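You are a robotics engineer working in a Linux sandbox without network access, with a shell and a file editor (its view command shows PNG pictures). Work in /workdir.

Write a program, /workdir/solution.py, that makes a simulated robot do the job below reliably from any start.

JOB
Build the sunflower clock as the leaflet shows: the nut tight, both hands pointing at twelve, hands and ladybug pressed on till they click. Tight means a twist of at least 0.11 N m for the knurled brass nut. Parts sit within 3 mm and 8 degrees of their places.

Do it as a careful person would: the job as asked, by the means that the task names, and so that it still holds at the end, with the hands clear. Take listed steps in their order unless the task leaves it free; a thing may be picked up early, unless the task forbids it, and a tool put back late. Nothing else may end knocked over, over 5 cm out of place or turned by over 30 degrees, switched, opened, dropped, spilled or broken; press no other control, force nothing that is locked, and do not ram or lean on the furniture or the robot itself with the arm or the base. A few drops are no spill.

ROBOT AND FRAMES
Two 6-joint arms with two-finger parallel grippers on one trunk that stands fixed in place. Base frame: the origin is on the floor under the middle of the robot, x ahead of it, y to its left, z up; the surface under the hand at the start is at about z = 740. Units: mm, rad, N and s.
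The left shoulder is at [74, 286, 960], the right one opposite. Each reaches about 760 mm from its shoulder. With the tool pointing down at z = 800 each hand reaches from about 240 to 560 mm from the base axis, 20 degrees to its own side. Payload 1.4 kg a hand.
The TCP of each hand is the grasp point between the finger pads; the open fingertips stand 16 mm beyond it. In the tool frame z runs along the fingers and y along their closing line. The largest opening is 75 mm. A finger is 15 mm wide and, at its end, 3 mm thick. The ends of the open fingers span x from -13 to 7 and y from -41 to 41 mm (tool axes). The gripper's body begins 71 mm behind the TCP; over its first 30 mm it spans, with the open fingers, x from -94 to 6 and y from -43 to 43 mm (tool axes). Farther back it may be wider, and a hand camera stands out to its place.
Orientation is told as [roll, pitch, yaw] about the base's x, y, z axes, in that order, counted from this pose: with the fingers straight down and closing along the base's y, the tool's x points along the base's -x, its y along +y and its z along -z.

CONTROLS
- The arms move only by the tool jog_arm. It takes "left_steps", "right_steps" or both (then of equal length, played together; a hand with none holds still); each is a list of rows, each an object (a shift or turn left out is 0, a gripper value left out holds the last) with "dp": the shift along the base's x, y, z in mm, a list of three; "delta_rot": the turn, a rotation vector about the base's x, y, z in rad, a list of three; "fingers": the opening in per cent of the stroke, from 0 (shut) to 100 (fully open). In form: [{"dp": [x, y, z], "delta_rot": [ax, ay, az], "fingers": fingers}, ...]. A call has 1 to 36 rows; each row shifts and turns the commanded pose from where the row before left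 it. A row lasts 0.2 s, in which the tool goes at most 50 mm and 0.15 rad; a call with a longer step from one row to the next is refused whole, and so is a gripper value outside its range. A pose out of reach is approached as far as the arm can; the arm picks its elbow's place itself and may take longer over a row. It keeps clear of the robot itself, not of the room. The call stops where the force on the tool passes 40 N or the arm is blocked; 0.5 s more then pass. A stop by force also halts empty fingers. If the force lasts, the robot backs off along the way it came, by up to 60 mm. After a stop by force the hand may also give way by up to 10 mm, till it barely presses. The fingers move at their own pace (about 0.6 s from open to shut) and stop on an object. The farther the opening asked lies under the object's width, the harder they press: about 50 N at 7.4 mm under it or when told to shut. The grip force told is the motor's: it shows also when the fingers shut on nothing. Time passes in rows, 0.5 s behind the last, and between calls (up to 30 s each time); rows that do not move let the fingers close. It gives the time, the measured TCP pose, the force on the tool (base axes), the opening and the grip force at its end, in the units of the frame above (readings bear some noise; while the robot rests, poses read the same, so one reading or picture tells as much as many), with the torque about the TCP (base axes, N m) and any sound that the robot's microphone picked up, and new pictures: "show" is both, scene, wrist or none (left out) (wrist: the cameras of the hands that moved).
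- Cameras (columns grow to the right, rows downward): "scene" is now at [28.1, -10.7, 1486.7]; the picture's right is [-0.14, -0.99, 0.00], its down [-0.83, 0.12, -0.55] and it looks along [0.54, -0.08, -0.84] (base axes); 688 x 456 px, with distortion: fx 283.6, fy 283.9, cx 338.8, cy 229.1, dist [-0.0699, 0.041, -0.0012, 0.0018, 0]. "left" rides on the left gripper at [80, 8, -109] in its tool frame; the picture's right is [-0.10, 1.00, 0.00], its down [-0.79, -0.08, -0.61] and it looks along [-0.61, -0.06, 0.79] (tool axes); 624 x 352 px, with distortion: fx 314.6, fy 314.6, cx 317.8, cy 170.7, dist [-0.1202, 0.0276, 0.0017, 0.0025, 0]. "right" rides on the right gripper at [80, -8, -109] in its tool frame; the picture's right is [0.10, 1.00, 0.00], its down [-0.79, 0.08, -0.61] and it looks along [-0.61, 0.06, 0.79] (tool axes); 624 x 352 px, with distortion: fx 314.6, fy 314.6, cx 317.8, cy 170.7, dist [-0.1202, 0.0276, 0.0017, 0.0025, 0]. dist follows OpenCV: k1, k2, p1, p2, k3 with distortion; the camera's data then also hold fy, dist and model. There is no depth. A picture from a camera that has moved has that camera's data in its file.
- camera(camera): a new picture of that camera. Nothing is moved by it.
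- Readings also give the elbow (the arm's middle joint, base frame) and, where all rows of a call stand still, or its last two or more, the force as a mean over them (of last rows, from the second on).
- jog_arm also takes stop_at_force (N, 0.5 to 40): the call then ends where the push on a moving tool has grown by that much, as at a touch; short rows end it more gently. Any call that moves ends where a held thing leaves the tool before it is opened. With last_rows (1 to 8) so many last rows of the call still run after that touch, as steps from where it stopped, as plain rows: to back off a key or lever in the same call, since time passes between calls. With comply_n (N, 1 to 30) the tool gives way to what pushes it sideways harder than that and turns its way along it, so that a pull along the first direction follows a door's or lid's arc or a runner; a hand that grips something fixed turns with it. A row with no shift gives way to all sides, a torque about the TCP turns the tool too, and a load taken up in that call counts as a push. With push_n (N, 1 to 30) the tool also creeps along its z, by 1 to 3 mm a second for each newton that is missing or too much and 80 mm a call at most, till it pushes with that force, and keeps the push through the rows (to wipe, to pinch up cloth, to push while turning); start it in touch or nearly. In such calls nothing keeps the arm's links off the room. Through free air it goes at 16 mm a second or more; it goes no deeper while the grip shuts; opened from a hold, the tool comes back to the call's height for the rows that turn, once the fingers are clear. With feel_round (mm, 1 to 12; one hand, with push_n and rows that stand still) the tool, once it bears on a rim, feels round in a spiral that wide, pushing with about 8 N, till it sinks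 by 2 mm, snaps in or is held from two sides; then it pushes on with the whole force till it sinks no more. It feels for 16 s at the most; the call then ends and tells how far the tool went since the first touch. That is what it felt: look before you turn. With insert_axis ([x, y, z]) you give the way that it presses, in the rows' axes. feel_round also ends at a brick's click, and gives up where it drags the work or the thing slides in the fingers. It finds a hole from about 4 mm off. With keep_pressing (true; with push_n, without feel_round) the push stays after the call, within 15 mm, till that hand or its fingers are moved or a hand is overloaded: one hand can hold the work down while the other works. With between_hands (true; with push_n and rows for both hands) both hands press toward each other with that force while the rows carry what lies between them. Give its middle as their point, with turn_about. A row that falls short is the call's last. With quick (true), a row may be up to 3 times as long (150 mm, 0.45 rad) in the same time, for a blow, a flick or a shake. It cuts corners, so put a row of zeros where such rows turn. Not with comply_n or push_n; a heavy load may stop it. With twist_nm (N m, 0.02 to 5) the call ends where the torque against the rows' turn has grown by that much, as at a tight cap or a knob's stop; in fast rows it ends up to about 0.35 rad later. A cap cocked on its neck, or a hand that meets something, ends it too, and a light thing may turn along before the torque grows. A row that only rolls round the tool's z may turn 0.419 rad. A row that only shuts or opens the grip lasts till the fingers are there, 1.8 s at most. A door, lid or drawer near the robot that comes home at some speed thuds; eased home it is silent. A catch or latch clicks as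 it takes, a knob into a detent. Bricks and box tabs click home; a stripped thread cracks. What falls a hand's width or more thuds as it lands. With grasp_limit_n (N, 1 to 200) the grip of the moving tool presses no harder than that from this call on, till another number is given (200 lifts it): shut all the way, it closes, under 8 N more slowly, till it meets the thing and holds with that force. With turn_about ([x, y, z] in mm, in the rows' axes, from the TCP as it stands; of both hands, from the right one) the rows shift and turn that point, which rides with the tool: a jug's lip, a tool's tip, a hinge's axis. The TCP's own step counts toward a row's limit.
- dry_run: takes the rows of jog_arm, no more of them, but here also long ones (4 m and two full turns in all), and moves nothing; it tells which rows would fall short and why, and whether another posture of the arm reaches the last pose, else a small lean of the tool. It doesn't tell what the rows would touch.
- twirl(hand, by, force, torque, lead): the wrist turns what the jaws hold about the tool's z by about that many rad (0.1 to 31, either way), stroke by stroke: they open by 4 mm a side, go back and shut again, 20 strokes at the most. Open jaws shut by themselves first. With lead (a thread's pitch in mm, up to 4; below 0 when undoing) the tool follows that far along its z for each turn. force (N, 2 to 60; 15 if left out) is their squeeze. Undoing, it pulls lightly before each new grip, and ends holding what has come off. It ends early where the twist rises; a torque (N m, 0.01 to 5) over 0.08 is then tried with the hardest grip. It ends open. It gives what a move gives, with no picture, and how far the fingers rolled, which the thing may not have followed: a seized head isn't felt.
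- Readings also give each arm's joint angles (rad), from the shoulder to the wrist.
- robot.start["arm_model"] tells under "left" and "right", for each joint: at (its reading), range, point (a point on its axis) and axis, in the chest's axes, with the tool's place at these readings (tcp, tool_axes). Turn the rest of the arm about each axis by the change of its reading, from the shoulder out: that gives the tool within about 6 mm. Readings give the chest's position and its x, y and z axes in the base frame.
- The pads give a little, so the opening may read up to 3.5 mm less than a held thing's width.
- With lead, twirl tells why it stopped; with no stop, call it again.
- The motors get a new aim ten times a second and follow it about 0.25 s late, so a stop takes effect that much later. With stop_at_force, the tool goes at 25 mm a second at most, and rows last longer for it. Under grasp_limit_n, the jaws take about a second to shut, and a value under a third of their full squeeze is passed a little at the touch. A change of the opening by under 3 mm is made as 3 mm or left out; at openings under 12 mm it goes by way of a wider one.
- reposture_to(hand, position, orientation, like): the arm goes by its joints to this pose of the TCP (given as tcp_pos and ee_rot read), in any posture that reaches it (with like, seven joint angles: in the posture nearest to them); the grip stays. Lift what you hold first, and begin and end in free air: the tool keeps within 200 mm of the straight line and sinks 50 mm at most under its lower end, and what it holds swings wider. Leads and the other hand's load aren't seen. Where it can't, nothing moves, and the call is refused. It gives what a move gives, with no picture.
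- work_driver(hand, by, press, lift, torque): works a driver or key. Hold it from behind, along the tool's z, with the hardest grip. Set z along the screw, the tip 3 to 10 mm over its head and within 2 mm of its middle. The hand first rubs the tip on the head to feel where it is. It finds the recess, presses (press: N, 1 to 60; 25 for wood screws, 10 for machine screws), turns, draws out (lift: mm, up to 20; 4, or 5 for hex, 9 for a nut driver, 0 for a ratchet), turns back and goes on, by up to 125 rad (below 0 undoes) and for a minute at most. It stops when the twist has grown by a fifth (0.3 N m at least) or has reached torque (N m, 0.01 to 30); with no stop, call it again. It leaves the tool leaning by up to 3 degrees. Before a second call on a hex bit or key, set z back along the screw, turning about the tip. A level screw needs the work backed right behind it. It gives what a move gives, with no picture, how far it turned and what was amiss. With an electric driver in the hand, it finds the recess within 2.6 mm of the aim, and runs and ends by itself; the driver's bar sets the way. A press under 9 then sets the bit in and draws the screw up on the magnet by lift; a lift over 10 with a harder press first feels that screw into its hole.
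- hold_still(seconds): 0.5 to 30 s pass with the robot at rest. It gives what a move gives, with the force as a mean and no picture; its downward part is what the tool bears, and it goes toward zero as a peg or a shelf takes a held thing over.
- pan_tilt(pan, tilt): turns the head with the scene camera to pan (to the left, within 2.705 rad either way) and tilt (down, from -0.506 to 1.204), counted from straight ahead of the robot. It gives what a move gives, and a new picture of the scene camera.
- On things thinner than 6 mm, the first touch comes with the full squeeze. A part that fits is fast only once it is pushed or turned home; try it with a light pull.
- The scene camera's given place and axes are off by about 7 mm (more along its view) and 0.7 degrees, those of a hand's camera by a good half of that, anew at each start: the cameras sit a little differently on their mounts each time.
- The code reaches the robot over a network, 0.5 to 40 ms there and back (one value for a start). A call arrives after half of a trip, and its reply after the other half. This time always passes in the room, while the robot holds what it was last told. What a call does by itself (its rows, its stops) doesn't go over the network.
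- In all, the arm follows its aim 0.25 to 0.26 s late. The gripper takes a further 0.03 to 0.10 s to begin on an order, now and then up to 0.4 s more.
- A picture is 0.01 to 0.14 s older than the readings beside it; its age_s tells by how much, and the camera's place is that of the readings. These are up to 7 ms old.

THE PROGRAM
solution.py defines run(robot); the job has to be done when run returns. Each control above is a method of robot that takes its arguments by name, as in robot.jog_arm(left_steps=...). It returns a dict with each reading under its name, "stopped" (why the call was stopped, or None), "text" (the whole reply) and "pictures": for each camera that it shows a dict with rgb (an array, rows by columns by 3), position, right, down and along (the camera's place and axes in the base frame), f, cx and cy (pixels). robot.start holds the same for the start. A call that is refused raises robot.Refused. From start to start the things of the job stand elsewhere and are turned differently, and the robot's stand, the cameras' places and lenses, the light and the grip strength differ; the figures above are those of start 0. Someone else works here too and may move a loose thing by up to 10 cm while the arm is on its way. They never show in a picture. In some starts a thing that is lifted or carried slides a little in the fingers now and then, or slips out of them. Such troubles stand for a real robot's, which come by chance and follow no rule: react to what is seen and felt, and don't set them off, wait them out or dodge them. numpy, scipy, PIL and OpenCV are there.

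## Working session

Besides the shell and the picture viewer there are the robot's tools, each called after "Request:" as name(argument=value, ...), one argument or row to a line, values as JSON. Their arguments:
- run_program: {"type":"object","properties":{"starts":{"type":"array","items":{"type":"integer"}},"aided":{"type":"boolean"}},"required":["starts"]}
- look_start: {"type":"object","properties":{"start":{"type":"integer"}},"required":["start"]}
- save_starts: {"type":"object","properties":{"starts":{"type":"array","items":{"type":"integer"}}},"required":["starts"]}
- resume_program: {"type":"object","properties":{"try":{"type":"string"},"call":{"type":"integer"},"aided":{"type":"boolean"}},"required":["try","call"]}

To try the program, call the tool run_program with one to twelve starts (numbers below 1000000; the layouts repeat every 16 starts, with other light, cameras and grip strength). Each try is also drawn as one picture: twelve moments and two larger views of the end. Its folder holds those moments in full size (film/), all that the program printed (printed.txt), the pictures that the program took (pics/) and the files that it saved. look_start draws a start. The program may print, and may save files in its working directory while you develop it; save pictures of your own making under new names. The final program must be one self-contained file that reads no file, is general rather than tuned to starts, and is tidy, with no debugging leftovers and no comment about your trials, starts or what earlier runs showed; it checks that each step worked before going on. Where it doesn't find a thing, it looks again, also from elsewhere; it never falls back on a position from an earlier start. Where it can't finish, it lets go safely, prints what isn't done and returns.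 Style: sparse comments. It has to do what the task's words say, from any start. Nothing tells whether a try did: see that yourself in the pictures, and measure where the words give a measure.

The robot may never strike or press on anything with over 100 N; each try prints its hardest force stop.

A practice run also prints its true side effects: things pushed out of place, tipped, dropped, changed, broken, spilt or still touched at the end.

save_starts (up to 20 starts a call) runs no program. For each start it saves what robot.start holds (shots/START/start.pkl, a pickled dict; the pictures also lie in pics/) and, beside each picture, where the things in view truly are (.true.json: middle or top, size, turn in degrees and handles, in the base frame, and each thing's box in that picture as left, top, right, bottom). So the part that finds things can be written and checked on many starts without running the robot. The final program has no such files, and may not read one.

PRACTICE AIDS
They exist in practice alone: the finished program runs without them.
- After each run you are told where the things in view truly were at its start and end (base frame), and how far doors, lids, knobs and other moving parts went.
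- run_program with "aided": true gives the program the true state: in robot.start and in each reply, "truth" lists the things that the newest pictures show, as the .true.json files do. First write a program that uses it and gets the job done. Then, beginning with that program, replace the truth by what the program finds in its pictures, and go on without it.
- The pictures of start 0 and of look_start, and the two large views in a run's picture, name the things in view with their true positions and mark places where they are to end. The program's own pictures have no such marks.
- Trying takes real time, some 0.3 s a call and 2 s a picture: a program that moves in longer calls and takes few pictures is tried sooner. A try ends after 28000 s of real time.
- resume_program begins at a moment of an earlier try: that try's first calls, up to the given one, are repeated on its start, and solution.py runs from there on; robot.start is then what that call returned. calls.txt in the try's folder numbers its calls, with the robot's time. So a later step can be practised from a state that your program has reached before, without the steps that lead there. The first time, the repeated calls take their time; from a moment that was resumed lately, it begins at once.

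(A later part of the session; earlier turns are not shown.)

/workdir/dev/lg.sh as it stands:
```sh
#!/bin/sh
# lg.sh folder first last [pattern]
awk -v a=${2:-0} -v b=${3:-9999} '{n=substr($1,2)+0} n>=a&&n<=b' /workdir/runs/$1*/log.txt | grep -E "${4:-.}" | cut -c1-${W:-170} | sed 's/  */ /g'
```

View /workdir/view/s.png

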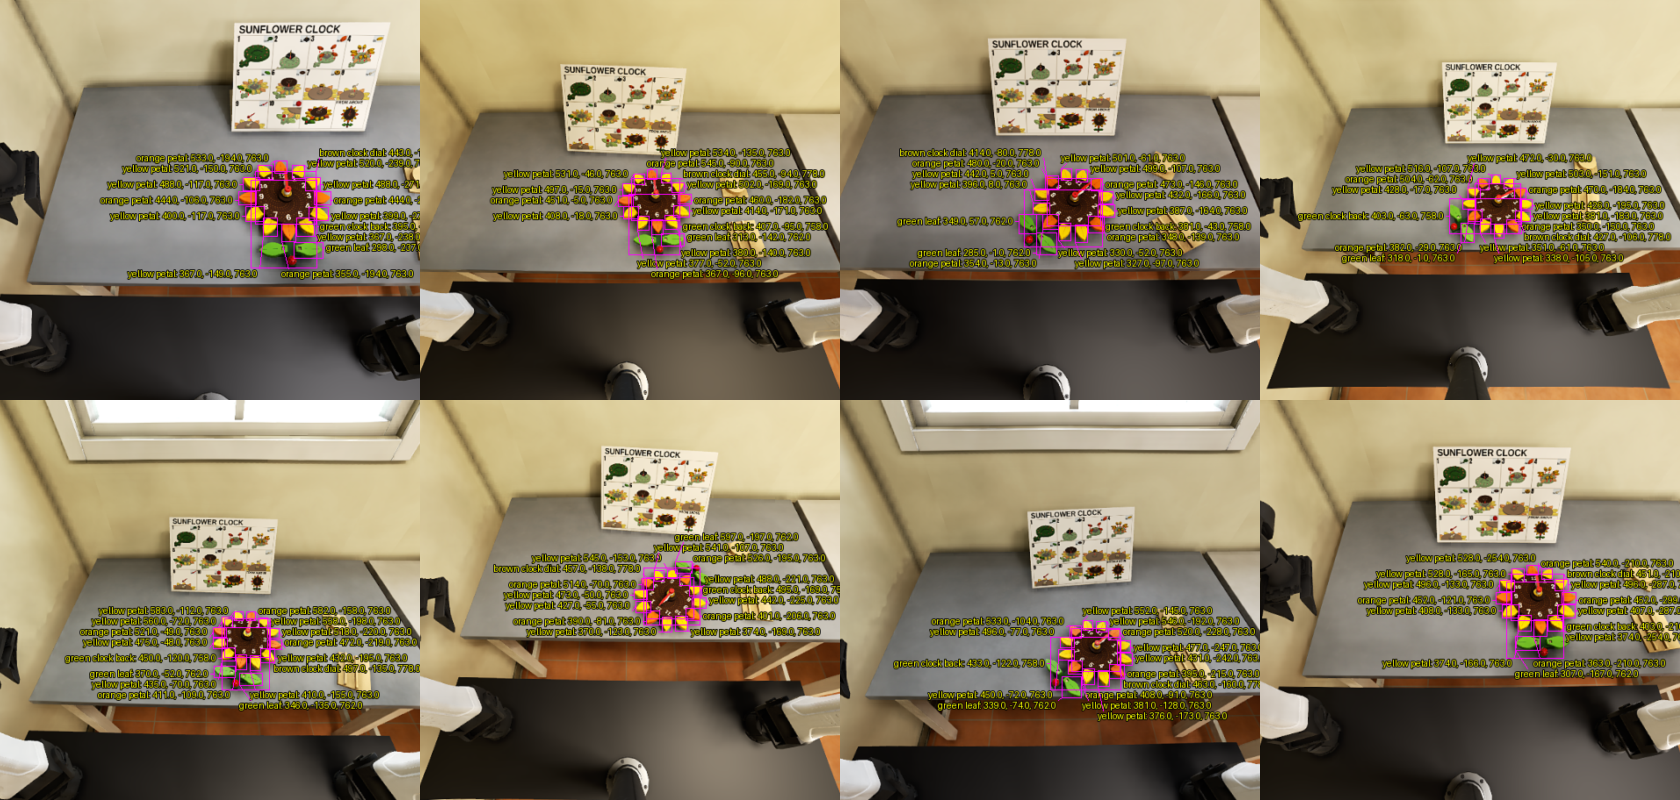

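```bash
cd /workdir && cat src/70_hands.py
```

```text
# ---------------------------------------------------------------- handling parts

class Hands(Planner):
    """The part in hand is held, and H is its pose in the tool's frame."""

    def opening(self, arm, U, width, things):
        """The widest opening that keeps the fingers well clear at the pose U."""
        rooms = {w: min(4, gap(apply(U, arm.points(w)), things)) for w in np.minimum(75, width + np.array([16, 12, 8]))}
        return float(max(rooms, key=rooms.get))

    def close_in(self, arm, U):
        """Brings the open fingers to their place; they may end too low rather than too high."""
        for n in range(5):
            arm.line(U, step=10)
            miss = (arm.T - U)[:3, 3]
            if -1.5 - n < miss[2] < 1.5 and norm(miss[:2]) < 2.7 + 0.4 * n:
                return
        if miss[2] > 2.2 or norm(miss) > 4.5:
            raise Trouble("the fingers don't get down to their place")

    def take(self, thing, way):
        """Grips the thing; gives False if it lies otherwise than planned."""
        arm, pitch, yaw = self.way = way
        G, width, planned = hold(thing.kind, pitch, yaw), HOLDS[thing.kind][yaw][2], thing.T
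        lookout = self.vantage(arm, thing.middle, [0]) if pitch < -0.6 else None
        self.travel(arm, stand_off(planned @ G) if lookout is None else lookout, min(75, width + 16), show=True)
        self.rescan(arm.view(), thing)
        self.replans += 1
        moved, turn = untwist(inv(planned @ G) @ thing.T @ G), 0.3 * self.replans
        if norm(moved[:3]) > 22 or norm(moved[3:]) > turn or not self.takes(thing, thing.T, [way]):
            return False
        opening = self.opening(arm, thing.T @ G, width, self.obstacles(thing))
        if lookout is not None:
            self.travel(arm, raised(stand_off(thing.T @ G, 22), 25))
        arm.line(stand_off(thing.T @ G, 22), step=25 if lookout is None else 8, opening=opening, show=True)
        found = self.pin_down(arm.view(), thing, thing.T)
        if found.good(0.35, 10):
            change, thing.T = abs(heading(inv(thing.T) @ found.T)), found.T
            if change > turn or change > 0.15 and not self.takes(thing, thing.T, [way]):
                return False
        elif found.total >= 10:
            self.lose(thing, "the %s isn't under the fingers")
        self.replans = 0
        self.close_in(arm, thing.T @ G)
        H = inv(arm.T) @ thing.T
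        log("   miss", untwist(G @ H) * DEG)  #D
        H[1, 3] -= (H @ G)[1, 3]
        arm.grip(0, show=True)
        if abs(arm.width - width + 1) > 3.5:
            self.lose(thing, "the fingers missed the %s")
        self.loose.remove(thing)
        self.held, self.H, self.regripped, thing.racked = thing, H, False, False
        found = self.in_hand(arm, arm.view(), (6, 4, 3, 2, 2), [2, 1, 0.3, 0.015, 0.015, 0.08])
        if found.good(0.35, 12):
            self.H = inv(arm.T) @ found.T
        return True

    def in_hand(self, arm, view, reaches, sigma, shape=None, tipped=0.0):
        """Fits the held part; sigma is about the pinch, with y along the closing line."""
        x, z, _ = HOLDS[self.held.kind][self.way[2]]
        pinch = flat(x, 0, z + 3, self.way[2])
        T = arm.T @ self.H @ pinch @ pose(R=about(1, tipped)) @ inv(pinch)
        return self.pin_down(view, self.held, T, (0,), reaches, sigma, pinch, shape)

    def has_slipped(self, arm):
        return arm.width < HOLDS[self.held.kind][self.way[2]][2] - 6

    def let_go(self, arm, lift=40):
        """Opens, rises and looks."""
        width = HOLDS[self.held.kind][self.way[2]][2] if self.held else arm.width
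        near = [(s, T) for s, T in self.obstacles() if gap(apply(arm.T, arm.points(width + 3)), [(s, T)]) > 0.5]
        self.held = None
        arm.grip(self.opening(arm, arm.T, width, near))
        arm.line(raised(arm.T, lift), show=True)

    def put_down(self, arm, T):
        thing = self.held
        self.travel(arm, raised(T, 22) @ inv(self.H), show=True)
        self.check_grip(arm, arm.view())
        path = arm.straight(arm.T, T @ inv(self.H), 8)
        self.touch(arm, path + path[-1:], 1.5)
        thing.T = levelled(arm.T @ self.H, T[2, 3])
        self.loose.append(thing)
        self.let_go(arm)
        self.rescan(arm.view(), thing)

    def touch(self, arm, path, push, **options):
        """Follows a path that may end in contact, with a push at its end."""
        why = arm.follow(path, free=False, push=np.r_[np.zeros(len(path)), push / 2, push][2:], **options)
        if why:
            raise Trouble("the %s arm was stopped: %s" % (arm.side, why))

    def check_grip(self, arm, view):
        """Takes note if the part has slid in the fingers."""
        if self.has_slipped(arm):
            raise Trouble("the %s has slipped out" % self.held.kind)
        T, P = arm.T @ self.H, self.held.shape.points
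        P, shape = P[view.within(view.project(apply(T, P)))], NUT_TOP if self.held.kind == "nut" else None
        large = self.held.kind in BRINKS
        found = self.in_hand(arm, view, (6, 4, 3, 2, 2), [1.5 + large, 0.7, 1 + 1.5 * large, 0.015, 0.03, 0.06], shape)
        if not found.good(0.85, 15):
            wide = [self.in_hand(arm, view, (16, 12, 8, 5, 3, 2, 2), [5, 0.7, 4, 0.015, 0.15, 0.15], shape)]
            tips = (0.2, -0.2) + (0.5, -0.5) * int(found.share < 0.45)
            wide += [self.in_hand(arm, view, (8, 5, 3, 2, 2), [1.5, 0.7, 1, 0.015, 0.1, 0.06], shape, a) for a in tips]
            found = max([found] + wide, key=lambda f: f.share + 0.15 * (f is found))
        shift = np.linalg.norm(view.project(apply(found.T, P)) - view.project(apply(T, P)), axis=1).mean()
        if found.good(0.5, 15) and shift > 1.5 or large and found.good(0.6, 25):
            shift > 1.5 and log("   SLID %.1f px" % shift)  #D
            self.H = inv(arm.T) @ found.T

    def regard(self, arm, far=False, others=()):
        """Brings the clock and the part in hand up to date with the newest picture."""
        view = arm.view()
        mine = [(self.held.shape, arm.T @ self.H)] if self.held else others
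        clock = self.clock_in(view, [4, 4, 3, 0.015, 0.015, 0.02 + 0.03 * far], (16, 12) * far + (8, 5, 3, 2, 2), mine)
        if clock is None:
            raise Trouble("the clock isn't where it was")
        self.clock = clock
        if self.held:
            self.check_grip(arm, view)
            if lean(self.H @ hold(self.held.kind, *self.way[1:])) > 0.35:
                raise Trouble("the %s has tipped in the fingers" % self.held.kind)
        return view

    def off(self, arm, seat):
        """The held part's pose as seen from the seat."""
        return inv(self.clock @ seat) @ arm.T @ self.H

    def hover(self, arm, seat, h):
        for _ in range(3):
            arm.line(raised(self.clock @ seat, h) @ inv(self.H), show=True)
            if self.off(arm, seat)[2, 3] > h - 4.5:
                break
        self.regard(arm)
        log("  hover", untwist(self.off(arm, seat)) * DEG)  #D

    def approach(self, arm, seat):
        """Brings the held part over its seat; gives the height above the seat of the first ledge to aim for."""
        kind = self.held.kind
        top, first = LEDGES[kind][0] - seat[2, 3], TIGHTEST.get(kind, LEDGES[kind][0]) - seat[2, 3]
        for _ in range(3):
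            self.travel(arm, raised(self.clock @ seat, top + 22) @ inv(self.H), show=True)
            self.regard(arm, far=True)
            log("  over", untwist(self.off(arm, seat)) * DEG)  #D
            if norm(self.off(arm, seat)[:2, 3]) < 12:
                break
        if arm.slack(self.clock @ seat @ inv(self.H)) <= 0:
            raise Trouble("the %s can't be brought to its seat as it is held" % kind)
        self.hover(arm, seat, top + 7)
        if first < top:
            self.hover(arm, seat, first + 5)
        return first

    def sink(self, arm, seat, level, push=0.0):
        """Lowers the part straight toward a height above its seat; gives the height that it gets to."""
        path = arm.straight(arm.T, raised(arm.T, min(-0.5, level - self.off(arm, seat)[2, 3])), 5)
        self.touch(arm, path + path[-1:] * bool(push), push)
        return self.off(arm, seat)[2, 3]

    def stands(self, arm, seat, ledge):
        """Whether the part bears on the ledge when it is pushed down lightly."""
        height = self.off(arm, seat)[2, 3]
        for deeper in (0, 1.5, 1.5):
            before, height = height, self.sink(arm, seat, min(ledge - 1, height - deeper), 3.0)
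            log("   probe %.1f %.1f %.1f" % (ledge, before, height), arm.reply[arm.side + "_contact_force"])  #D
            if height < ledge - 3.3:
                return False
            if before - height < 1 and arm.reply[arm.side + "_contact_force"][2] > 3.5:
                break
        return True

    def descend(self, arm, seat, aim, ledges, floor):
        """Lowers the part gently past the ledges; gives the one that it comes to stand on and where, or None."""
        within = 0.45 if self.held.kind in SNAPS else 0.7
        for _ in range(3):
            if self.off(arm, seat)[2, 3] < ledges[0] + 3:
                arm.follow([arm.joints - np.eye(6)[1] * 0.01])
            turn = arm.aim_at(self.H, self.clock @ seat @ flat(*aim, ledges[0]), within)
            self.touch(arm, [arm.joints + np.eye(6)[1] * (turn + 0.004)], 0)
            log("  aimed", aim, untwist(self.off(arm, seat)) * DEG)  #D
            if norm(self.off(arm, seat)[:2, 3] - aim) < 1.6 or self.off(arm, seat)[2, 3] < ledges[0] - 2.8:
                break
        for ledge in ledges:
            height = self.sink(arm, seat, ledge - 3.5)
            stood = self.off(arm, seat)[:3, 3]
            if height > ledge - 2.5 and self.stands(arm, seat, ledge):
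                return ledge, stood
        height = self.sink(arm, seat, floor, 2.5)
        ledge = min(ledges + [floor + (self.held.kind in SNAPS)], key=lambda z: abs(z - height))
        return (ledge if ledge in ledges else None), stood

    def insert(self, arm, seat, floor=0.0):
        """Lowers the held part into its seat; where it comes to stand on a ledge, tries again close by."""
        kind, sight = self.held.kind, unit((inv(self.H) @ arm.mount)[:2, 2])
        seat = seat @ flat(*-LOOMING.get(kind, 0) * sight, 0)
        first, ledges = self.approach(arm, seat), [z - seat[2, 3] for z in LEDGES[kind]]
        spots = np.array(list(itertools.product(np.arange(-3, 3.1, 0.25), repeat=2)))
        close = np.linalg.norm(spots[:, None] - spots, axis=2) < 0.75
        chance = np.exp(-0.5 * (spots @ sight) ** 2 - (spots @ [-sight[1], sight[0]]) ** 2)
        for _ in range(5 if kind == "nut" else 12):
            arm.clicked = False
            below = [z for z in ledges if z <= max(first, self.off(arm, seat)[2, 3] + 1.3)]
            ledge, stood = self.descend(arm, seat, spots[(close @ chance).argmax()], below, floor)
            log("  landed", ledge, stood, untwist(self.off(arm, seat)) * DEG, arm.reply[arm.side + "_contact_force"], arm.clicked)  #D
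            if norm(self.off(arm, seat)[:2, 3]) > 8:
                break
            if kind == "dial" and ledge in (None, ledges[-1]):
                if self.turn_in(arm, seat):
                    return
            elif ledge is None and (self.press_home(arm, seat) if kind in SNAPS else kind == "nut" or self.bed_in(arm, seat)):
                return
            elif ledge is not None:
                first = min(ledges, key=lambda z: abs(z - stood[2]))
                T = arm.T @ self.H
                ray = (T - arm.T @ arm.mount)[:3, 3]
                self.H = inv(arm.T) @ pose(ray * np.clip(0.7 * (first - stood[2]), -2.5, 2.5) / ray[2]) @ T
            chance *= np.where(np.linalg.norm(spots - stood[:2], axis=1) < (1.8 if kind == "nut" else 0.75), 0.25, 1)
            arm.bear(arm.T, 0, rows=1)
            self.hover(arm, seat, first + 6)
        raise Trouble("the %s doesn't go into its seat" % kind)

    def bed_in(self, arm, seat):
        """Presses the part down lightly, and sees that it has gone down and not merely tipped in the fingers."""
        if self.held.kind in BRINKS and self.off(arm, seat)[2, 3] > 2.2:
            return False
        self.sink(arm, seat, 0, 4.0)
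        arm.bear(arm.T, 0, rows=1, show=True)
        before = self.H
        self.check_grip(arm, arm.view())
        log("  bedded", untwist(self.off(arm, seat)) * DEG)  #D
        return self.off(arm, seat)[2, 3] < 4.5 and lean(inv(before) @ self.H) < 0.17

    def turn_in(self, arm, seat):
        """Turns the dial to and fro till its pin drops in."""
        for swing in (0, 0.05, 0.11, 0.2):
            turns = np.r_[np.arange(0, swing, 0.015), np.arange(swing, -swing, -0.015), np.arange(-swing, 0, 0.03), 0]
            path = [arm.chain.ik(self.clock @ seat @ flat(0, 0, 0, a) @ inv(self.H)) for a in turns]
            if swing:
                arm.follow(path, free=False, push=2.5)
                log("  turned", untwist(self.off(arm, seat)) * DEG)  #D
            if self.off(arm, seat)[2, 3] < 2.5:
                self.sink(arm, seat, 0, 4.0)
                arm.bear(arm.T, 0, rows=1)
                self.built = [(s, seat_of(s, T) if "petal" in KINDS[s] else T) for s, T in self.built]
                return True
        return False

    def press_home(self, arm, seat):
        """Presses till the part clicks, if it still points the right way."""
        arm.jog([{}], show=True)
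        self.regard(arm)
        log("  poised", untwist(self.off(arm, seat)) * DEG)  #D
        T, E = arm.T, self.off(arm, seat)
        if abs(heading(E)) > 0.09 and not arm.clicked:
            return False
        forces = [force for force in PRESSES if arm.slack(T, arm.width, force) > 0]
        for force in forces:
            if not arm.clicked:
                arm.bear(T, force)
                log("  press", force, arm.reply[arm.side + "_contact_force"], arm.clicked, (arm.T - T)[:3, 3])  #D
        arm.bear(raised(T, -1.0 * arm.clicked), 0)
        if arm.clicked:
            return True
        if len(forces) < 3:
            raise Trouble("the %s can't be pressed hard enough as it is held" % self.held.kind)
        if self.held.kind == "ladybug" and E[2, 3] < 2 and not self.regripped:
            self.grip_higher(arm)
            return self.press_home(arm, seat)
        return False

    def grip_higher(self, arm):
        """Takes the part anew where it stands, in case the fingertips rest on the clock."""
        T = arm.T @ self.H
        arm.grip(arm.width + 7)
        arm.line(raised(arm.T, 2.5))
        arm.grip(0)
        log("  regripped", (inv(arm.T) @ T - self.H)[:3, 3], arm.width)  #D
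        self.H, self.regripped = inv(arm.T) @ T, True

    def settled(self, view, kind, seat, others):
        """The best fit of a part about its seat, with its pose on the clock, and whether it sits there."""
        shape, sigma, reaches = SHAPES[kind], [1, 1, 0.7, 0.02, 0.06, 0.06], (6, 4, 3, 2, 2)
        if kind == "nut":
            shape, sigma, reaches = NUT_TOP, [0.7, 0.7, 4, 0.02, 0.02, 0.01], (9,) + reaches
        elif kind in SNAPS:
            sigma = [1, 1, 0.3, 0.02, 0.02, 0.1]
        x = BRINKS.get(kind, 0)
        brink = pose((x, 0, 3.5 * (kind == "nut")))
        starts = [(pose(R=about(1, a)), sigma) for a in ((0.12, 0, 0.26) if x else (0,))]
        if x:
            starts.append((pose((7 - x, 0, 5), about(1, 0.35)) @ pose((x - 7, 0, 0)), [2, 1, 2, 0.04, 0.08, 0.06]))
        elif kind in SNAPS:
            starts += [(flat(0, 0, 0, a), sigma) for a in (0.14, -0.14, 0.28, -0.28)]
        fits = [refine(view, [(shape, pose((-x, 0, 0)))], self.clock @ seat @ brink @ T, s, others, reaches) for T, s in starts]
        found = max(fits, key=lambda f: f.share + 0.04 * (f is fits[0]) - 0.15 * (lean(inv(self.clock) @ f.T) > 0.33))
        E = inv(self.clock @ seat @ brink) @ (ladybug_heading(view, found.T, 0.45) if kind == "ladybug" else found.T)
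        log("  settled %s %s %d" % (kind, " ".join("%.2f" % f.share for f in fits), found.total), untwist(E) * DEG)  #D
        sits = norm(E[:2, 3]) < 2.8 and abs(E[2, 3]) < (7 if kind == "nut" else 3) and lean(E) < 0.33
        sits &= kind in SNAPS or abs(heading(E)) < 0.14
        found.T = seat @ brink @ (pose(R=E[:3, :3]) if sits and kind != "nut" else E) @ pose((-x, 0, 0))
        return found, sits

    def seated(self, view, kind, seat):
        """The part's pose on the clock if the picture shows it in its seat (the nut: on its thread), else None."""
        found, sits = self.settled(view, kind, seat, [(s, self.clock @ T) for s, T in self.built])
        return found.T if sits and found.good({"movement": 0.3, "nut": 0.25}.get(kind, 0.4), 12) else None

    def inspect(self, view):
        """Notes how the petals and leaves droop; the seat of one that has left it counts as open again."""
        for entry in [(s, T) for s, T in self.built if KINDS[s] in BRINKS]:
            rest = [(s, T) for s, T in self.built if T is not entry[1]]
            kind, seat = KINDS[entry[0]], seat_of(*entry)
            found, sits = self.settled(view, kind, seat, [(s, self.clock @ T) for s, T in rest])
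            if sits and found.good(0.6, 20):
                self.built = rest + [(entry[0], found.T)]
            elif found.total > 45 and (found.share < 0.25 or not sits and found.share > 0.8):
                self.built, self.lost = rest, apply(self.clock @ seat, entry[0].middle)
                self.open[kind].append(seat)
                raise Trouble("one %s has left its seat" % kind)

    def tick_off(self, kind, seat, T):
        self.built.append((NUT_TOP if kind == "nut" else SHAPES[kind], seat if kind in ("movement", "dial") else T))
        self.open[kind] = [s for s in self.open[kind] if not np.array_equal(s, seat)]
        self.failures.clear()

    def install(self, arm, seat):
        kind = self.held.kind
        self.insert(arm, seat)
        self.lost, self.placed = apply(self.clock @ seat, SHAPES[kind].middle), kind
        self.let_go(arm)
        for _ in range(2):
            view = self.regard(arm, kind == "dial", [(SHAPES[kind], self.clock @ seat)])
            if (T := self.seated(view, kind, seat)) is not None:
                self.tick_off(kind, seat, T)
                return self.inspect(view) if kind in BRINKS else None
            arm.line(raised(arm.T, 30), show=True)
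        raise Trouble("the %s isn't in its seat" % kind)

    def slide(self, way, goal):
        """Slides the clock over the table by its movement."""
        arm, pitch, yaw = way
        G, planned = SEATS["movement"][0] @ hold("movement", pitch, yaw), self.clock
        self.travel(arm, stand_off(planned @ G), 68, show=True)
        self.regard(arm, far=True)
        if norm((self.clock - planned)[:2, 3]) > 15:
            return
        arm.line(stand_off(self.clock @ G, 22), show=True)
        self.regard(arm)
        self.close_in(arm, self.clock @ G)
        arm.grip(0)
        start, H = levelled(self.clock, self.clock[2, 3]), inv(arm.T) @ self.clock
        n = math.ceil(max(norm((goal - start)[:2, 3]) / 8, abs(wrap(heading(goal) - heading(start))) / 0.06))
        arm.follow([arm.chain.ik(T @ inv(H)) for T in between(start, levelled(goal, start[2, 3]), n)], free=False, push=1.5)
        arm.bear(arm.T, 0, rows=1)
        self.clock = levelled(arm.T @ H, start[2, 3])
        self.let_go(arm)
        self.inspect(self.regard(arm, far=True))

    def twist_on(self, arm):
        """The moment with which the nut resists a clockwise turn, friction included."""
        axis = arm.T[:3, 2]
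        return float(np.array(arm.reply[arm.side + "_moment"]) @ axis / axis[2])

    def is_tight(self, arm, idle):
        """Whether several readings agree on a twist well over what the nut needs."""
        readings = [self.twist_on(arm) - idle]
        while len(readings) < 5 and np.mean(readings) > TIGHT:
            arm.jog([{}])
            readings.append(self.twist_on(arm) - idle)
        log("  twist", np.array(readings) * 100, arm.clicked)  #D
        return np.mean(readings) > TIGHT + 0.06

    def screw(self, arm, pitch):
        """Runs the nut down its thread stroke by stroke, and tightens it."""
        seat, G = SEATS["nut"][0], hold("nut", pitch, 0)
        low, high = self.stroke(arm, pitch, self.clock)
        idle, careful, most = [0.04], 0, self.screwed + 2 * THREAD_LENGTH

        def at(yaw, h=0.0):
            return flat(*(self.clock @ seat)[:3, 3], yaw) @ raised(G, h)

        def path(a, b, step, h=0.0):
            return [arm.chain.ik(at(yaw, h)) for yaw in np.linspace(a, b, max(1, math.ceil(abs(b - a) / step)) + 1)[1:]]

        def now():
            return (low + high) / 2 + wrap(heading(arm.T @ inv(G)) - (low + high) / 2)

        while self.screwed < most:
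            back = arm.straight(arm.T, at(now(), 10), 10) + path(now(), high, 0.14, 10) + [arm.chain.ik(at(high, 9))]
            arm.glide(back, opening=42, show=True)
            self.regard(arm)
            self.seated(arm.view(), "nut", seat)  #D
            self.close_in(arm, at(high))
            arm.grip(0)
            if abs(arm.width - 24.7) > 3.5:
                break
            while now() - low > 0.25 and self.screwed < most:
                start = now()
                if careful:
                    arm.follow(path(start, start - 0.15, 0.04) + [arm.chain.ik(at(start - 0.15))] * 2, free=False, push=8.0)
                    log("  slow %.2f %.3f" % (self.screwed, start - now()), "lead %.3f %.2f" % ((arm.chain.ik(arm.aim) - arm.q)[5], self.twist_on(arm)))  #D
                    down, held_back = self.screwed > 0.9 * THREAD_LENGTH, start - now() < 0.116
                    if down and held_back and self.is_tight(arm, np.median(idle)):
                        arm.bear(at(now()), 0, rows=2)
                        return self.let_go(arm)
                    careful = careful - 1 if self.twist_on(arm) - np.median(idle) < TIGHT else 3
                elif arm.follow(path(start, low, 0.14), free=False, push=4.0, twist_nm=0.14):
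                    careful = 3
                    log("  stop %.1f %.2f" % (self.screwed + start - now(), self.twist_on(arm)), arm.reply["stopped"][:30] if arm.reply["stopped"] else "")  #D
                else:
                    careful = 3 * (self.twist_on(arm) - np.median(idle) > TIGHT)
                    idle.append(self.twist_on(arm))
                    log("  stroke %.1f %.2f" % (self.screwed + start - now(), self.twist_on(arm)), (inv(at(now())) @ arm.T)[:3, 3])  #D
                self.screwed += max(0.1, start - now())
            arm.bear(at(now()), 0, rows=1)
            arm.grip(42)
        self.threaded, self.lost = False, apply(self.clock, seat[:3, 3])
        raise Trouble("the nut doesn't take the thread")
```

```bash
cd /workdir && cat src/80_job.py
```

```text
# ---------------------------------------------------------------- the job

class Job(Hands):
    def __init__(self, robot):
        super().__init__(robot)
        self.slides, self.replans, self.inspected, self.regripped = 0, 0, False, False
        self.way = self.placed = None

    def nearest(self, p):
        return min(self.arms, key=lambda arm: norm((p - arm.chain.base)[:2]) + 100 * (arm is not self.working))

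    def ready(self, arm):
        """Whether the arm was calibrated already; it is afterwards."""
        return arm.calibrated or bool(self.calibrate(arm))

    def hard_to_reach(self, kind, seat):
        return max(self.puts(kind, seat, self.clock, self.obstacles()).values(), default=-9) < -0.5

    def look_over(self):
        """Inspects the petals and leaves from two sides before the dial covers them."""
        arm = self.nearest(self.clock[:3, 3])
        self.ready(arm)
        for side in (1, -1):
            if (T := self.vantage(arm, apply(self.clock, (0, 0, DECK)), (0.8 * side, 0.4 * side, 0))) is not None:
                self.travel(arm, T, 75, show=True)
                self.inspect(self.regard(arm, far=True))
        self.inspected = not any(self.open[kind] for kind in BRINKS)

    def tighten(self):
        puts = self.puts("nut", None, self.clock, [])
        if not puts:
            raise Trouble("the nut is out of reach")
        arm, pitch, _ = max(puts, key=lambda way: puts[way] + 0.2 * (way[0] is self.working))
        if self.ready(arm):
            low, high = self.stroke(arm, pitch, self.clock)
            if arm.parked or norm((arm.T - self.clock)[:2, 3]) > 25:
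                self.travel(arm, flat(*apply(self.clock, (0, 0, 95)), (low + high) / 2) @ hold("nut", pitch, 0), 42, True)
                self.regard(arm, far=True)
            self.screw(arm, pitch)
            self.tick_off("nut", *self.open["nut"] * 2)

    def advance(self, kind):
        """One move toward having a part of this kind in its seat."""
        if kind == "nut" and self.threaded:
            return self.tighten()
        thing, seat, way, T = self.plan(kind)
        log("PLAN", kind, thing.T[:2, 3], way and (way[0].side, way[1], round(way[2], 2)), "seat", seat[:2, 3], "via", None if T is None else T[:2, 3])  #D
        blocked, aside = None if self.takes(thing, thing.T) else thing, None
        # The clock can be slid by its movement, till the dial covers that.
        movable = self.slides < 4 and not self.open["movement"] and self.open["dial"]
        if movable and (blocked or kind == "dial" or self.hard_to_reach(kind, seat)) and (better := self.better_place(blocked)):
            carry, goal, hit = better
            log("SLIDE", untwist(inv(self.clock) @ goal) * DEG, [t.kind for t in hit])  #D
            aside = self.aside(hit, [part for U in between(self.clock, goal, 6) for part in self.finished(U)])
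            if not hit:
                if self.ready(carry[0]):
                    self.slides += 1
                    self.slide(carry, goal)
                return
        if kind == "dial" and not self.inspected:
            return self.look_over()
        if blocked and not aside:
            aside = self.clearing(thing)
        if kind in BRINKS and not aside:
            under = [t for t in self.loose if t is not thing and not t.racked
                     and apart(apply(t.T, t.shape.points), [(thing.shape, self.clock @ seat)]).min() < 1]
            aside = self.aside(under, [])
        if aside:
            log("ASIDE", aside[0].kind)  #D
            thing, way, T = aside
        if way is None:
            self.lose(thing, "the %s can't be brought to its seat")
        arm, self.placed = way[0], None
        if self.ready(arm) and self.take(thing, way):
            if T is not None:
                self.put_down(arm, T)
            elif kind == "nut":
                low, high = self.stroke(arm, way[1], self.clock)
                yaw = np.clip(arm.bearing(self.clock[:3, 3]), low + 0.2, high - 0.2) - way[2]
                self.insert(arm, seat @ flat(0, 0, 0, yaw - heading(self.clock)), THREAD_START - seat[2, 3])
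                self.threaded, self.screwed = True, 0.0
                self.let_go(arm, 20)
            else:
                self.install(arm, seat)

    def withdraw(self):
        """Lifts the working hand out of whatever it is in."""
        arm = self.working
        if self.held and self.has_slipped(arm):
            self.lost, self.held = apply(arm.T @ self.H, self.held.shape.middle), None
        if not arm.parked:
            arm.bear(arm.T, 0, rows=1)
            if not self.held:
                arm.grip(arm.width + 10)
            arm.follow(arm.straight(arm.T, raised(arm.T, max(20, 840 - arm.T[2, 3]))), free=False)

    def lay_aside(self):
        """Puts the held part down on a free spot."""
        thing, arm = self.held, self.working
        poses = (flat(*place, TABLE, yaw) @ pose(-thing.shape.middle * [1, 1, 0]) for place in self.places(thing) for yaw in ANY)
        if thing.kind == "dial" and STAND in self.fixtures:
            poses = itertools.chain(poses, (self.fixtures[STAND] @ flat(0, 0, DIAL_STAND, yaw) for yaw in ANY))
        for T in poses:
            U = T @ inv(self.H)
            reached = min(arm.slack(V, 75) for V in (U, raised(U, 40))) > 0.02
            if reached and gap(apply(U, arm.points(arm.width + 10)), self.obstacles()) > 1:
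                return self.put_down(arm, T)
        raise Trouble("there is no room to put the %s down" % thing.kind)

    def rests(self, view, thing, T):
        """The poses along the line of sight through T at which the thing would lie on something."""
        P, things = apply(T, thing.shape.points[::2]), self.obstacles()
        ray = apply(T, thing.shape.middle) - view.T[:3, 3]
        shifts = [ray / ray[2] * (TABLE + h - P[:, 2].min()) for h in range(75)]
        free = [False] + [gap(P + shift, things) > -0.5 for shift in shifts]
        return [pose(shift) @ T for shift, below, here in zip(shifts, free, free[1:]) if here and not below]

    def pick_out(self, view, kind, site):
        """Looks in a picture for a stray part near the site, wherever it has come to rest."""
        thing, turns, fits = Thing(kind, HERE), TURNS.get(kind, (0,)), []
        for rough in spot(view, [(thing.shape, HERE)], TABLE + 15, around(pose(site), 140), 6, bare=False, least=0.35):
            for T in self.rests(view, thing, rough):
                if self.is_new(Thing(kind, T)):
                    fits.append(self.pin_down(view, thing, T, turns, (14, 10, 7, 5, 3, 2, 2), [6, 6, 2, 0.2, 0.2, 0.3]))
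        for found in sorted(fits, key=lambda f: -f.share)[:3]:
            for T in sorted(self.rests(view, thing, found.T), key=lambda T: norm((T - found.T)[:3, 3]))[:1]:
                if lean(T) < 0.12 and T[2, 3] < TABLE + 6:
                    T = levelled(T, TABLE)
                again = self.pin_down(view, thing, T)
                thing.T = again.T
                if again.good(0.5, 14) and self.is_new(thing):
                    return self.loose.append(thing)

    def check_seats(self, view, kind):
        """Takes note of a missing part that sits in a seat after all."""
        for seat in self.open[kind]:
            T = self.seated(view, kind, seat) if self.missing(kind) else None
            if T is None:
                continue
            if kind == "nut":
                self.threaded = True
            elif kind in SNAPS and self.placed != kind:
                self.loose.append(Thing(kind, raised(self.clock @ T, 2)))
            else:
                self.tick_off(kind, seat, T)

    def hunt(self, kind):
        """Looks for a missing part with the hands' cameras: where it was last, on the clock, then all over."""
        sweep = [np.array([x, y, TABLE]) for y in (-130, 130, -380, 380, -600) for x in (350, 570)]
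        for n, site in enumerate([self.lost] * 3 * (self.lost is not None) + [self.clock[:3, 3]] + sweep):
            site, arm = np.r_[site[:2], TABLE + 15], self.nearest(site)
            self.ready(arm)
            if (T := self.vantage(arm, site, np.roll([0, 1.0, -1.0], n))) is not None:
                self.travel(arm, T, 75, show=True)
                view = arm.view()
                clock = self.clock_in(view, [6, 6, 3, 0.015, 0.015, 0.05], (16, 12, 8, 5, 3, 2, 2))
                if clock is not None:
                    self.clock = clock
                    self.check_seats(view, kind)
                if self.missing(kind):
                    self.pick_out(view, kind, site)
                log("HUNT", kind, site, self.missing(kind))  #D
            if not self.missing(kind):
                return
        raise Trouble("the %s is not to be found" % kind)

    def recover(self, kind):
        self.withdraw()
        self.survey()
        self.inspected = False
        if self.held:
            self.lay_aside()
        elif self.missing(kind) and (self.lost is not None or all(t.kind != kind for t in self.loose)):
            self.hunt(kind)
        self.lost = None

    def work(self):
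        moves, troubles, upset = dict.fromkeys(SEATS, 0), dict.fromkeys(SEATS, 0), False
        while kind := next((kind for kind in SEATS if self.open[kind]), None):
            snapshot(self)  #D
            moves[kind] += 1
            if moves[kind] > 18 + 6 * len(SEATS[kind]):
                raise Trouble("the %s doesn't get done" % kind)
            try:
                if not any(arm.calibrated for arm in self.arms):
                    self.survey()
                    self.calibrate(self.nearest(self.clock[:3, 3]))
                elif upset:
                    self.recover(kind)
                else:
                    self.advance(kind)
                upset = False
            except Trouble as trouble:
                troubles[kind], upset = troubles[kind] + 1, True
                self.failures[kind, self.way] += 1
                log("TROUBLE", trouble)  #D
                if troubles[kind] > 7 + len(SEATS[kind]):
                    raise
                print("Trying again: %s." % trouble)

    def stand_down(self):
        """Leaves the hands empty and clear of the work."""
        with contextlib.suppress(Trouble):
            if any(self.open.values()):
                self.withdraw()
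            if self.held:
                self.lay_aside()
        for arm in self.arms:
            with contextlib.suppress(Trouble):
                self.park(arm)


def run(robot):
    job = Job(robot)
    try:
        job.work()
    except Trouble as trouble:
        print("Not done: %s (%s)." % (", ".join(kind for kind in SEATS if job.open[kind]), trouble))
    job.stand_down()
    for shape, T in job.built:
        if KINDS[shape] in SNAPS and abs(heading(T)) > math.radians(8):
            print("Not done: the %s is on, but %.0f degrees off twelve." % (KINDS[shape], abs(math.degrees(heading(T)))))
```

```bash
cd /workdir && W=200 dev/lg.sh 048_start135 545 690 '.' | head -150
```

```text
[545] ladybug 0.04 2 [ -1.6 -1.3 -0. 0. 0. -71.5]
[545] ladybug 0.80 43 [ 2.5 -13.8 -0. 0. 0. -0.7]
[545] ladybug 0.86 48 [-0. -0.1 -0.1 -0. 0. -1.8]
[545] PLAN ladybug [ 693.4 -323.7] ('right', -0.63, -0.55) seat [-172. 0.] via [ 350. -200.]
[546] ladybug 0.96 45 [ 2. -2.8 -0. 0. 0. -4.6]
[548] ladybug 0.60 27 [-4. 3.4 -0.1 -0. -0. 0.2]
[549] miss [-0.6 -1.6 0.9 -0. 0. -0.2]
[550] ladybug 0.54 16 [ 0.6 -0. 0. 0. -0. -1.8]
[551] ladybug 0.44 13 [ 0.2 -0.2 0.1 0. -0. -0.9]
[551] ladybug 0.50 15 [ 2.1 -1.5 -0.5 -1.1 -2. -2.6]
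[551] ladybug 0.43 14 [-0. 0. -0.8 -1.4 -2.3 -0. ]
[551] ladybug 0.49 14 [ 0.3 -0.5 0.5 1.8 3. -1.7]
[551] ladybug 0.50 16 [-0.2 0.1 -1.2 3.7 5.6 5.2]
[551] ladybug 0.34 11 [ 1.4 -0.8 0.6 0.6 1. -1.7]
[554] ladybug 0.60 26 [ 3. -1.3 -0. 0. -0. 1.5]
[554] ladybug 0.57 32 [ -3.4 -0.1 -0.1 -0. -0. -48.5]
[554] ladybug 0.60 26 [ 0.2 -0.1 -0.1 0. -0. 0.3]
[554] PLAN ladybug [ 350.7 -203.2] ('right', 0.0, 0) seat [-172. 0.] via None
[555] ladybug 0.81 42 [-3.1 0.6 -0.1 0. -0. 0.5]
[556] ladybug 0.95 44 [-0.2 0.1 -0.1 0. -0. -1.6]
[557] miss [ 0.8 -0.8 0. -0.2 0. -0.3]
[558] ladybug 0.34 10 [ 1.6 0.2 -0. 0. -0. -1.7]
[559] clock 0.61 187 [-2.6 -2. 0.2 -0. 0.4 0. ]
[559] ladybug 0.40 12 [ 2. 0. 0.5 -0. -0.1 0.1]
[559] ladybug 0.60 19 [ 3.8 0.2 -2.5 0. 0.2 0.1]
[559] ladybug 0.52 15 [ 1.5 -0. 0.6 0. 2.3 0.9]
[559] ladybug 0.45 17 [ 1.7 0.1 0.3 0. -0.4 -1.6]
[559] ladybug 0.33 8 [ 0.4 -0. 0.3 0. 0.7 0.9]
[559] ladybug 0.40 16 [ 0.5 0. 0.1 -0. 0.2 2.6]
[559] SLID 3.2 px
[559] over [ 7.2 2.3 29. -0. -0.4 -0. ]
[560] clock 0.60 152 [-1. 0.6 -1.2 0. 0.2 0. ]
[560] ladybug 0.65 20 [ 0.2 -0.1 -0.3 -0. -0.1 0. ]
[560] ladybug 0.62 19 [ 0.5 -0. -0.6 -0. -0.7 0.4]
[560] ladybug 0.63 19 [ 0.3 -0.1 -0. -0. -2.1 -0. ]
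[560] ladybug 0.57 19 [-0.3 0.1 -0.1 0. 0.6 -0.9]
[560] hover [ 1.7 0. 16.4 0.1 -0. 0. ]
[566] aimed [0. 0.] [-1.1 -1.1 4.8 -0.3 1. 0.1]
[568] landed None [-1.8 -1.5 4. ] [-1.2 -1.2 3.5 -0.4 1. 0.1] [-0.8, -0.6, 5.7] False
[569] clock 0.56 127 [ 0.1 0.2 -0.5 0. -0.3 0. ]
[569] ladybug 0.55 17 [-0. 0. -0.1 -0. -0. 0.1]
[569] ladybug 0.60 19 [ 0.1 0.1 -0.2 0. -0.8 0.4]
[569] ladybug 0.54 16 [ 0.1 0. 0.1 -0. -2.9 0. ]
[569] ladybug 0.49 17 [-0.5 0.1 0. 0. 1. -0. ]
[569] poised [-1.3 -1.1 5.1 -0.4 1.4 0.1]
[570] press 12 [-0.4, -0.1, 10.7] False [ 0. -0.8 -0.9]
[571] press 17 [-2.2, -1.3, 13.2] False [-0.2 -1.1 -1.4]
[572] press 23 [-1.6, 0.1, 17.6] False [-0.6 -1.4 -2.5]
[573] press 30 [-2.6, 2.1, 21.6] False [-3.9 -1.3 -7.6]
[576] clock 0.61 149 [ 0.8 -0.6 1.8 -0.2 0.1 -0.1]
[576] ladybug 0.00 0 [ 0. 0. -0. 0. -0. 0.]
[576] ladybug 0.51 16 [ 3.5 0.1 2. -0.1 -0.6 24.1]
[576] ladybug 0.00 0 [ 0. 0. -0. 0. -0. 0.]
[576] ladybug 0.43 15 [ 3.8 0.2 0.7 0. -1.6 0.1]
[576] ladybug 0.18 4 [0.5 0. 1.1 0. 4.8 0.9]
[576] ladybug 0.35 14 [ 2.5 0.3 0. 0. -3.6 0.9]
[576] SLID 9.9 px
[576] hover [ 2.1 -1.2 13.4 -0.1 -0.3 24.1]
[581] aimed [0. 0.] [-0.5 -1. 6. -3.8 0.5 -0.4]
[583] landed None [-2.1 -1.4 3.2] [-2.2 -0.7 -0. -3.8 1. -0.8] [-0.3, -0.2, 5.2] False
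[584] clock 0.68 182 [ 0.7 -0.5 -1.5 -0.5 -0.4 -0.1]
[584] ladybug 0.36 11 [-0.2 0. -0.2 -0. 0. 13.8]
[584] ladybug 0.39 12 [ 0.3 -0. -0.8 -0. -0. 14. ]
[584] ladybug 0.44 13 [ -0.3 0. -0.2 0.1 -0.7 -13.7]
[584] ladybug 0.30 10 [-0.3 0.1 -0.2 0.1 0.2 25.8]
[584] ladybug 0.39 10 [ -0.5 0.1 -0.6 0.2 -2.6 -10.3]
[584] ladybug 0.31 12 [-1.5 0.1 -0.1 0.5 2. 25.7]
[584] poised [-2.8 -0.7 2.8 -3.3 1.3 -0.7]
[585] press 12 [-0.6, 0.7, 11.6] False [ 0.2 -0.3 -1.3]
[586] press 17 [0.2, 0.5, 13.5] False [-0.1 -0.5 -1.8]
[587] press 23 [-0.5, 0.2, 17.5] False [-0.1 -1. -2.7]
[588] press 30 [-0.1, 1.3, 24.7] False [-0.9 -1.3 -4.1]
[591] clock 0.67 217 [0.3 1.9 0.6 0.8 0.2 0.1]
[591] ladybug 0.36 11 [ 0. 0.1 -0.1 -0. -0. 6.9]
[591] ladybug 0.36 11 [ 0.4 0. -0.6 -0. -0.2 7.2]
[591] ladybug 0.32 9 [ -0. -0. -0. 0.1 -0.9 -14.6]
[591] ladybug 0.30 10 [-0.2 0.1 -0.1 -0. -0.1 18.1]
[591] ladybug 0.33 9 [ -0.6 0. -0.6 0.4 -3.2 -15.5]
[591] ladybug 0.33 13 [ -1.4 -0.1 -0. -0.2 1.1 -20. ]
[591] hover [-1. -2.6 11.9 -1.1 0. -0.4]
[596] aimed [0. 0.] [-0.2 -0.4 6.7 -0.5 0.4 0. ]
[598] probe 7.5 6.4 5.4 [-1.0, 0.0, 3.1]
[599] probe 7.5 5.4 1.3 [-1.1, -0.8, 3.3]
[600] landed None [-0.1 -0.3 6.4] [-2.2 -2. 1.1 -0.6 0.8 -0.3] [-0.7, 0.2, 5.4] False
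[601] clock 0.66 183 [-0. -1.9 -0.9 -0.6 -0.2 -0.1]
[601] ladybug 0.30 9 [-0. 0.1 -0.1 0. -0. 10.2]
[601] ladybug 0.30 9 [ 0.1 0.1 -0.3 -0. -0.1 9.1]
[601] ladybug 0.39 11 [ -0.4 -0. -0.3 -0.1 0.7 -15.4]
[601] ladybug 0.33 11 [-0.3 0.1 -0.1 0.1 0.3 23.1]
[601] ladybug 0.32 9 [ -0.5 0. -0.6 0.4 -3.4 -16.3]
[601] ladybug 0.32 12 [ -1.4 0.1 -0.1 -0.2 1.2 -20.6]
[601] poised [-2.1 -0.6 2.5 -0. 0.9 -0.2]
[602] press 12 [0.0, -0.1, 11.4] False [ 0.2 -0.5 -1.2]
[603] press 17 [0.6, 1.2, 15.4] False [-0.3 -0.9 -1.6]
[604] press 23 [0.8, 0.0, 20.7] False [-1. -1. -3.3]
[605] press 30 [-0.2, 1.5, 23.8] False [-2.7 -2.9 -5.7]
[608] clock 0.63 200 [-0. 0.9 1.3 0.4 0.3 0.1]
[608] ladybug 0.39 12 [ 0.8 -0.2 0.1 0. 0. 25.8]
[608] ladybug 0.39 12 [ 0.9 -0.2 -0.1 0.1 0.3 26.3]
[608] ladybug 0.36 10 [ 0.5 -0.2 0.3 0. -1. -1.7]
[608] ladybug 0.33 11 [ 0.5 -0.2 0.1 -0.1 -0.3 17.1]
[608] ladybug 0.32 8 [ -0.3 0. -0.4 0.3 -1.8 -16.3]
[608] ladybug 0.28 11 [ -0.6 -0.2 -0. -0.1 0.2 -19.9]
[608] hover [ 0. -0.3 10.2 -0.4 0.1 -0.4]
[615] aimed [0.5 0.2] [ 0.1 -0.1 6.8 -0.4 0.1 -0. ]
[617] landed None [0.4 0.5 4.7] [-1.2 -1.3 -0.6 -0.3 0.1 -0. ] [-1.9, -0.9, 3.5] False
[618] clock 0.64 184 [-0. -0.3 -1.9 -0.1 -0. 0.2]
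[618] ladybug 0.39 12 [-0. -0.1 0. -0. -0. 25.7]
[618] ladybug 0.39 12 [-1. -0. 1.6 -0.2 -0.7 25.6]
[618] ladybug 0.32 9 [-0.3 -0.1 -0.1 0. -0.3 -6.9]
[618] ladybug 0.35 12 [-0.2 -0.1 0. -0. 0.1 8.6]
[618] ladybug 0.34 9 [ -0.7 0. -0.8 0.4 -2.7 -16.3]
[618] ladybug 0.18 5 [ -0.6 0.1 -0.1 -0.1 0.6 -18.9]
[618] poised [-1.1 -0.3 1.4 -0.2 0.1 -0.2]
[619] press 12 [-0.6, 1.0, 10.0] False [-0.6 -0.6 -1. ]
[620] press 17 [0.3, 1.7, 12.9] False [-0.8 -0.9 -1.4]
[621] press 23 [1.2, 1.7, 16.5] False [-1.8 -0.5 -2.5]
[622] press 30 [0.1, 1.3, 22.7] False [-2.2 -1. -3.6]
[626] regripped [-1.9 1.9 3.6] 0.0
[627] clock 0.70 194 [ 5.8 -0.4 1.2 0. -0. 0.6]
[627] TROUBLE the ladybug has slipped out
[635] survey [('ladybug', 1)] []
[636] clock 0.67 519 [-1.6 -2.5 -0.8 -0.4 -0.2 0. ]
[636] settled ladybug 0.78 0.78 0.79 0.79 0.75 55 [ -0.7 1.2 -0. -0.1 -0. -24.3]
[636] HUNT ladybug [329.5 -79.5 755. ] 0
[636] PLAN ladybug [333.7 -86. ] ('right', 0.0, 0.55) seat [-172. 0.] via None
[637] ladybug 0.70 38 [ -2.8 2.1 -0. -0. 0. -63.7]
[637] ladybug 0.63 34 [ 0. 0. -0. -0. -0. 1.9]
[637] PLAN ladybug [332.9 -82.5] ('left', -0.2, 0) seat [-172. 0.] via None
[639] ladybug 0.89 42 [ 5.6 3.5 -0. 0. 0. 3.2]
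[639] PLAN ladybug [335. -88.8] ('right', -0.2, 2.59) seat [-172. 0.] via None
[641] ladybug 0.73 39 [-4.2 -0.6 -0.1 0. -0. -1.3]
[641] ladybug 0.75 40 [ 0.1 0.1 -0.1 0. -0. 1.2]
[642] ladybug 0.80 43 [-0.5 -2.1 -0.1 0. -0. 1.7]
[643] miss [-0.3 -1.4 -0.6 -0.2 0.1 0.1]
[644] ladybug 0.70 31 [ 0.2 0.4 -0. 0. 0.1 -5. ]
[645] clock 0.77 175 [ 0.4 0.8 3.1 -0.1 0.1 0.1]
[645] ladybug 0.64 29 [-0.2 -0.1 0.4 0.1 0.2 1.4]
[645] ladybug 0.75 34 [ 0.4 -0.2 1.7 3.8 6.4 0.4]
[645] ladybug 0.58 28 [-0.4 0.1 0.1 1.8 3. 1.3]
[645] ladybug 0.83 37 [-0.1 -0.2 0.3 0.5 1. 0.5]
[645] SLID 2.5 px
[645] over [-0.3 0.1 37.8 6.8 11. 0.6]
[646] clock 0.71 186 [ 0.5 -0. -0.2 -0. 0.1 0. ]
[646] ladybug 0.77 33 [-0.2 -0. 0.2 -0. -0. 0. ]
[646] ladybug 0.76 32 [ 0.2 -0.2 0.9 -0.1 -0.2 0.6]
[646] ladybug 0.71 33 [-0.2 0.2 0.1 0.2 0.3 -0.1]
[646] ladybug 0.81 35 [ 0.1 -0.2 0.4 -0.8 -1.3 -0.8]
[646] hover [-0.9 -0.2 15.5 0.1 0.1 -0.2]
[651] aimed [0. 0.] [-0.4 -0.6 6.7 -0.5 0.1 -0.3]
```

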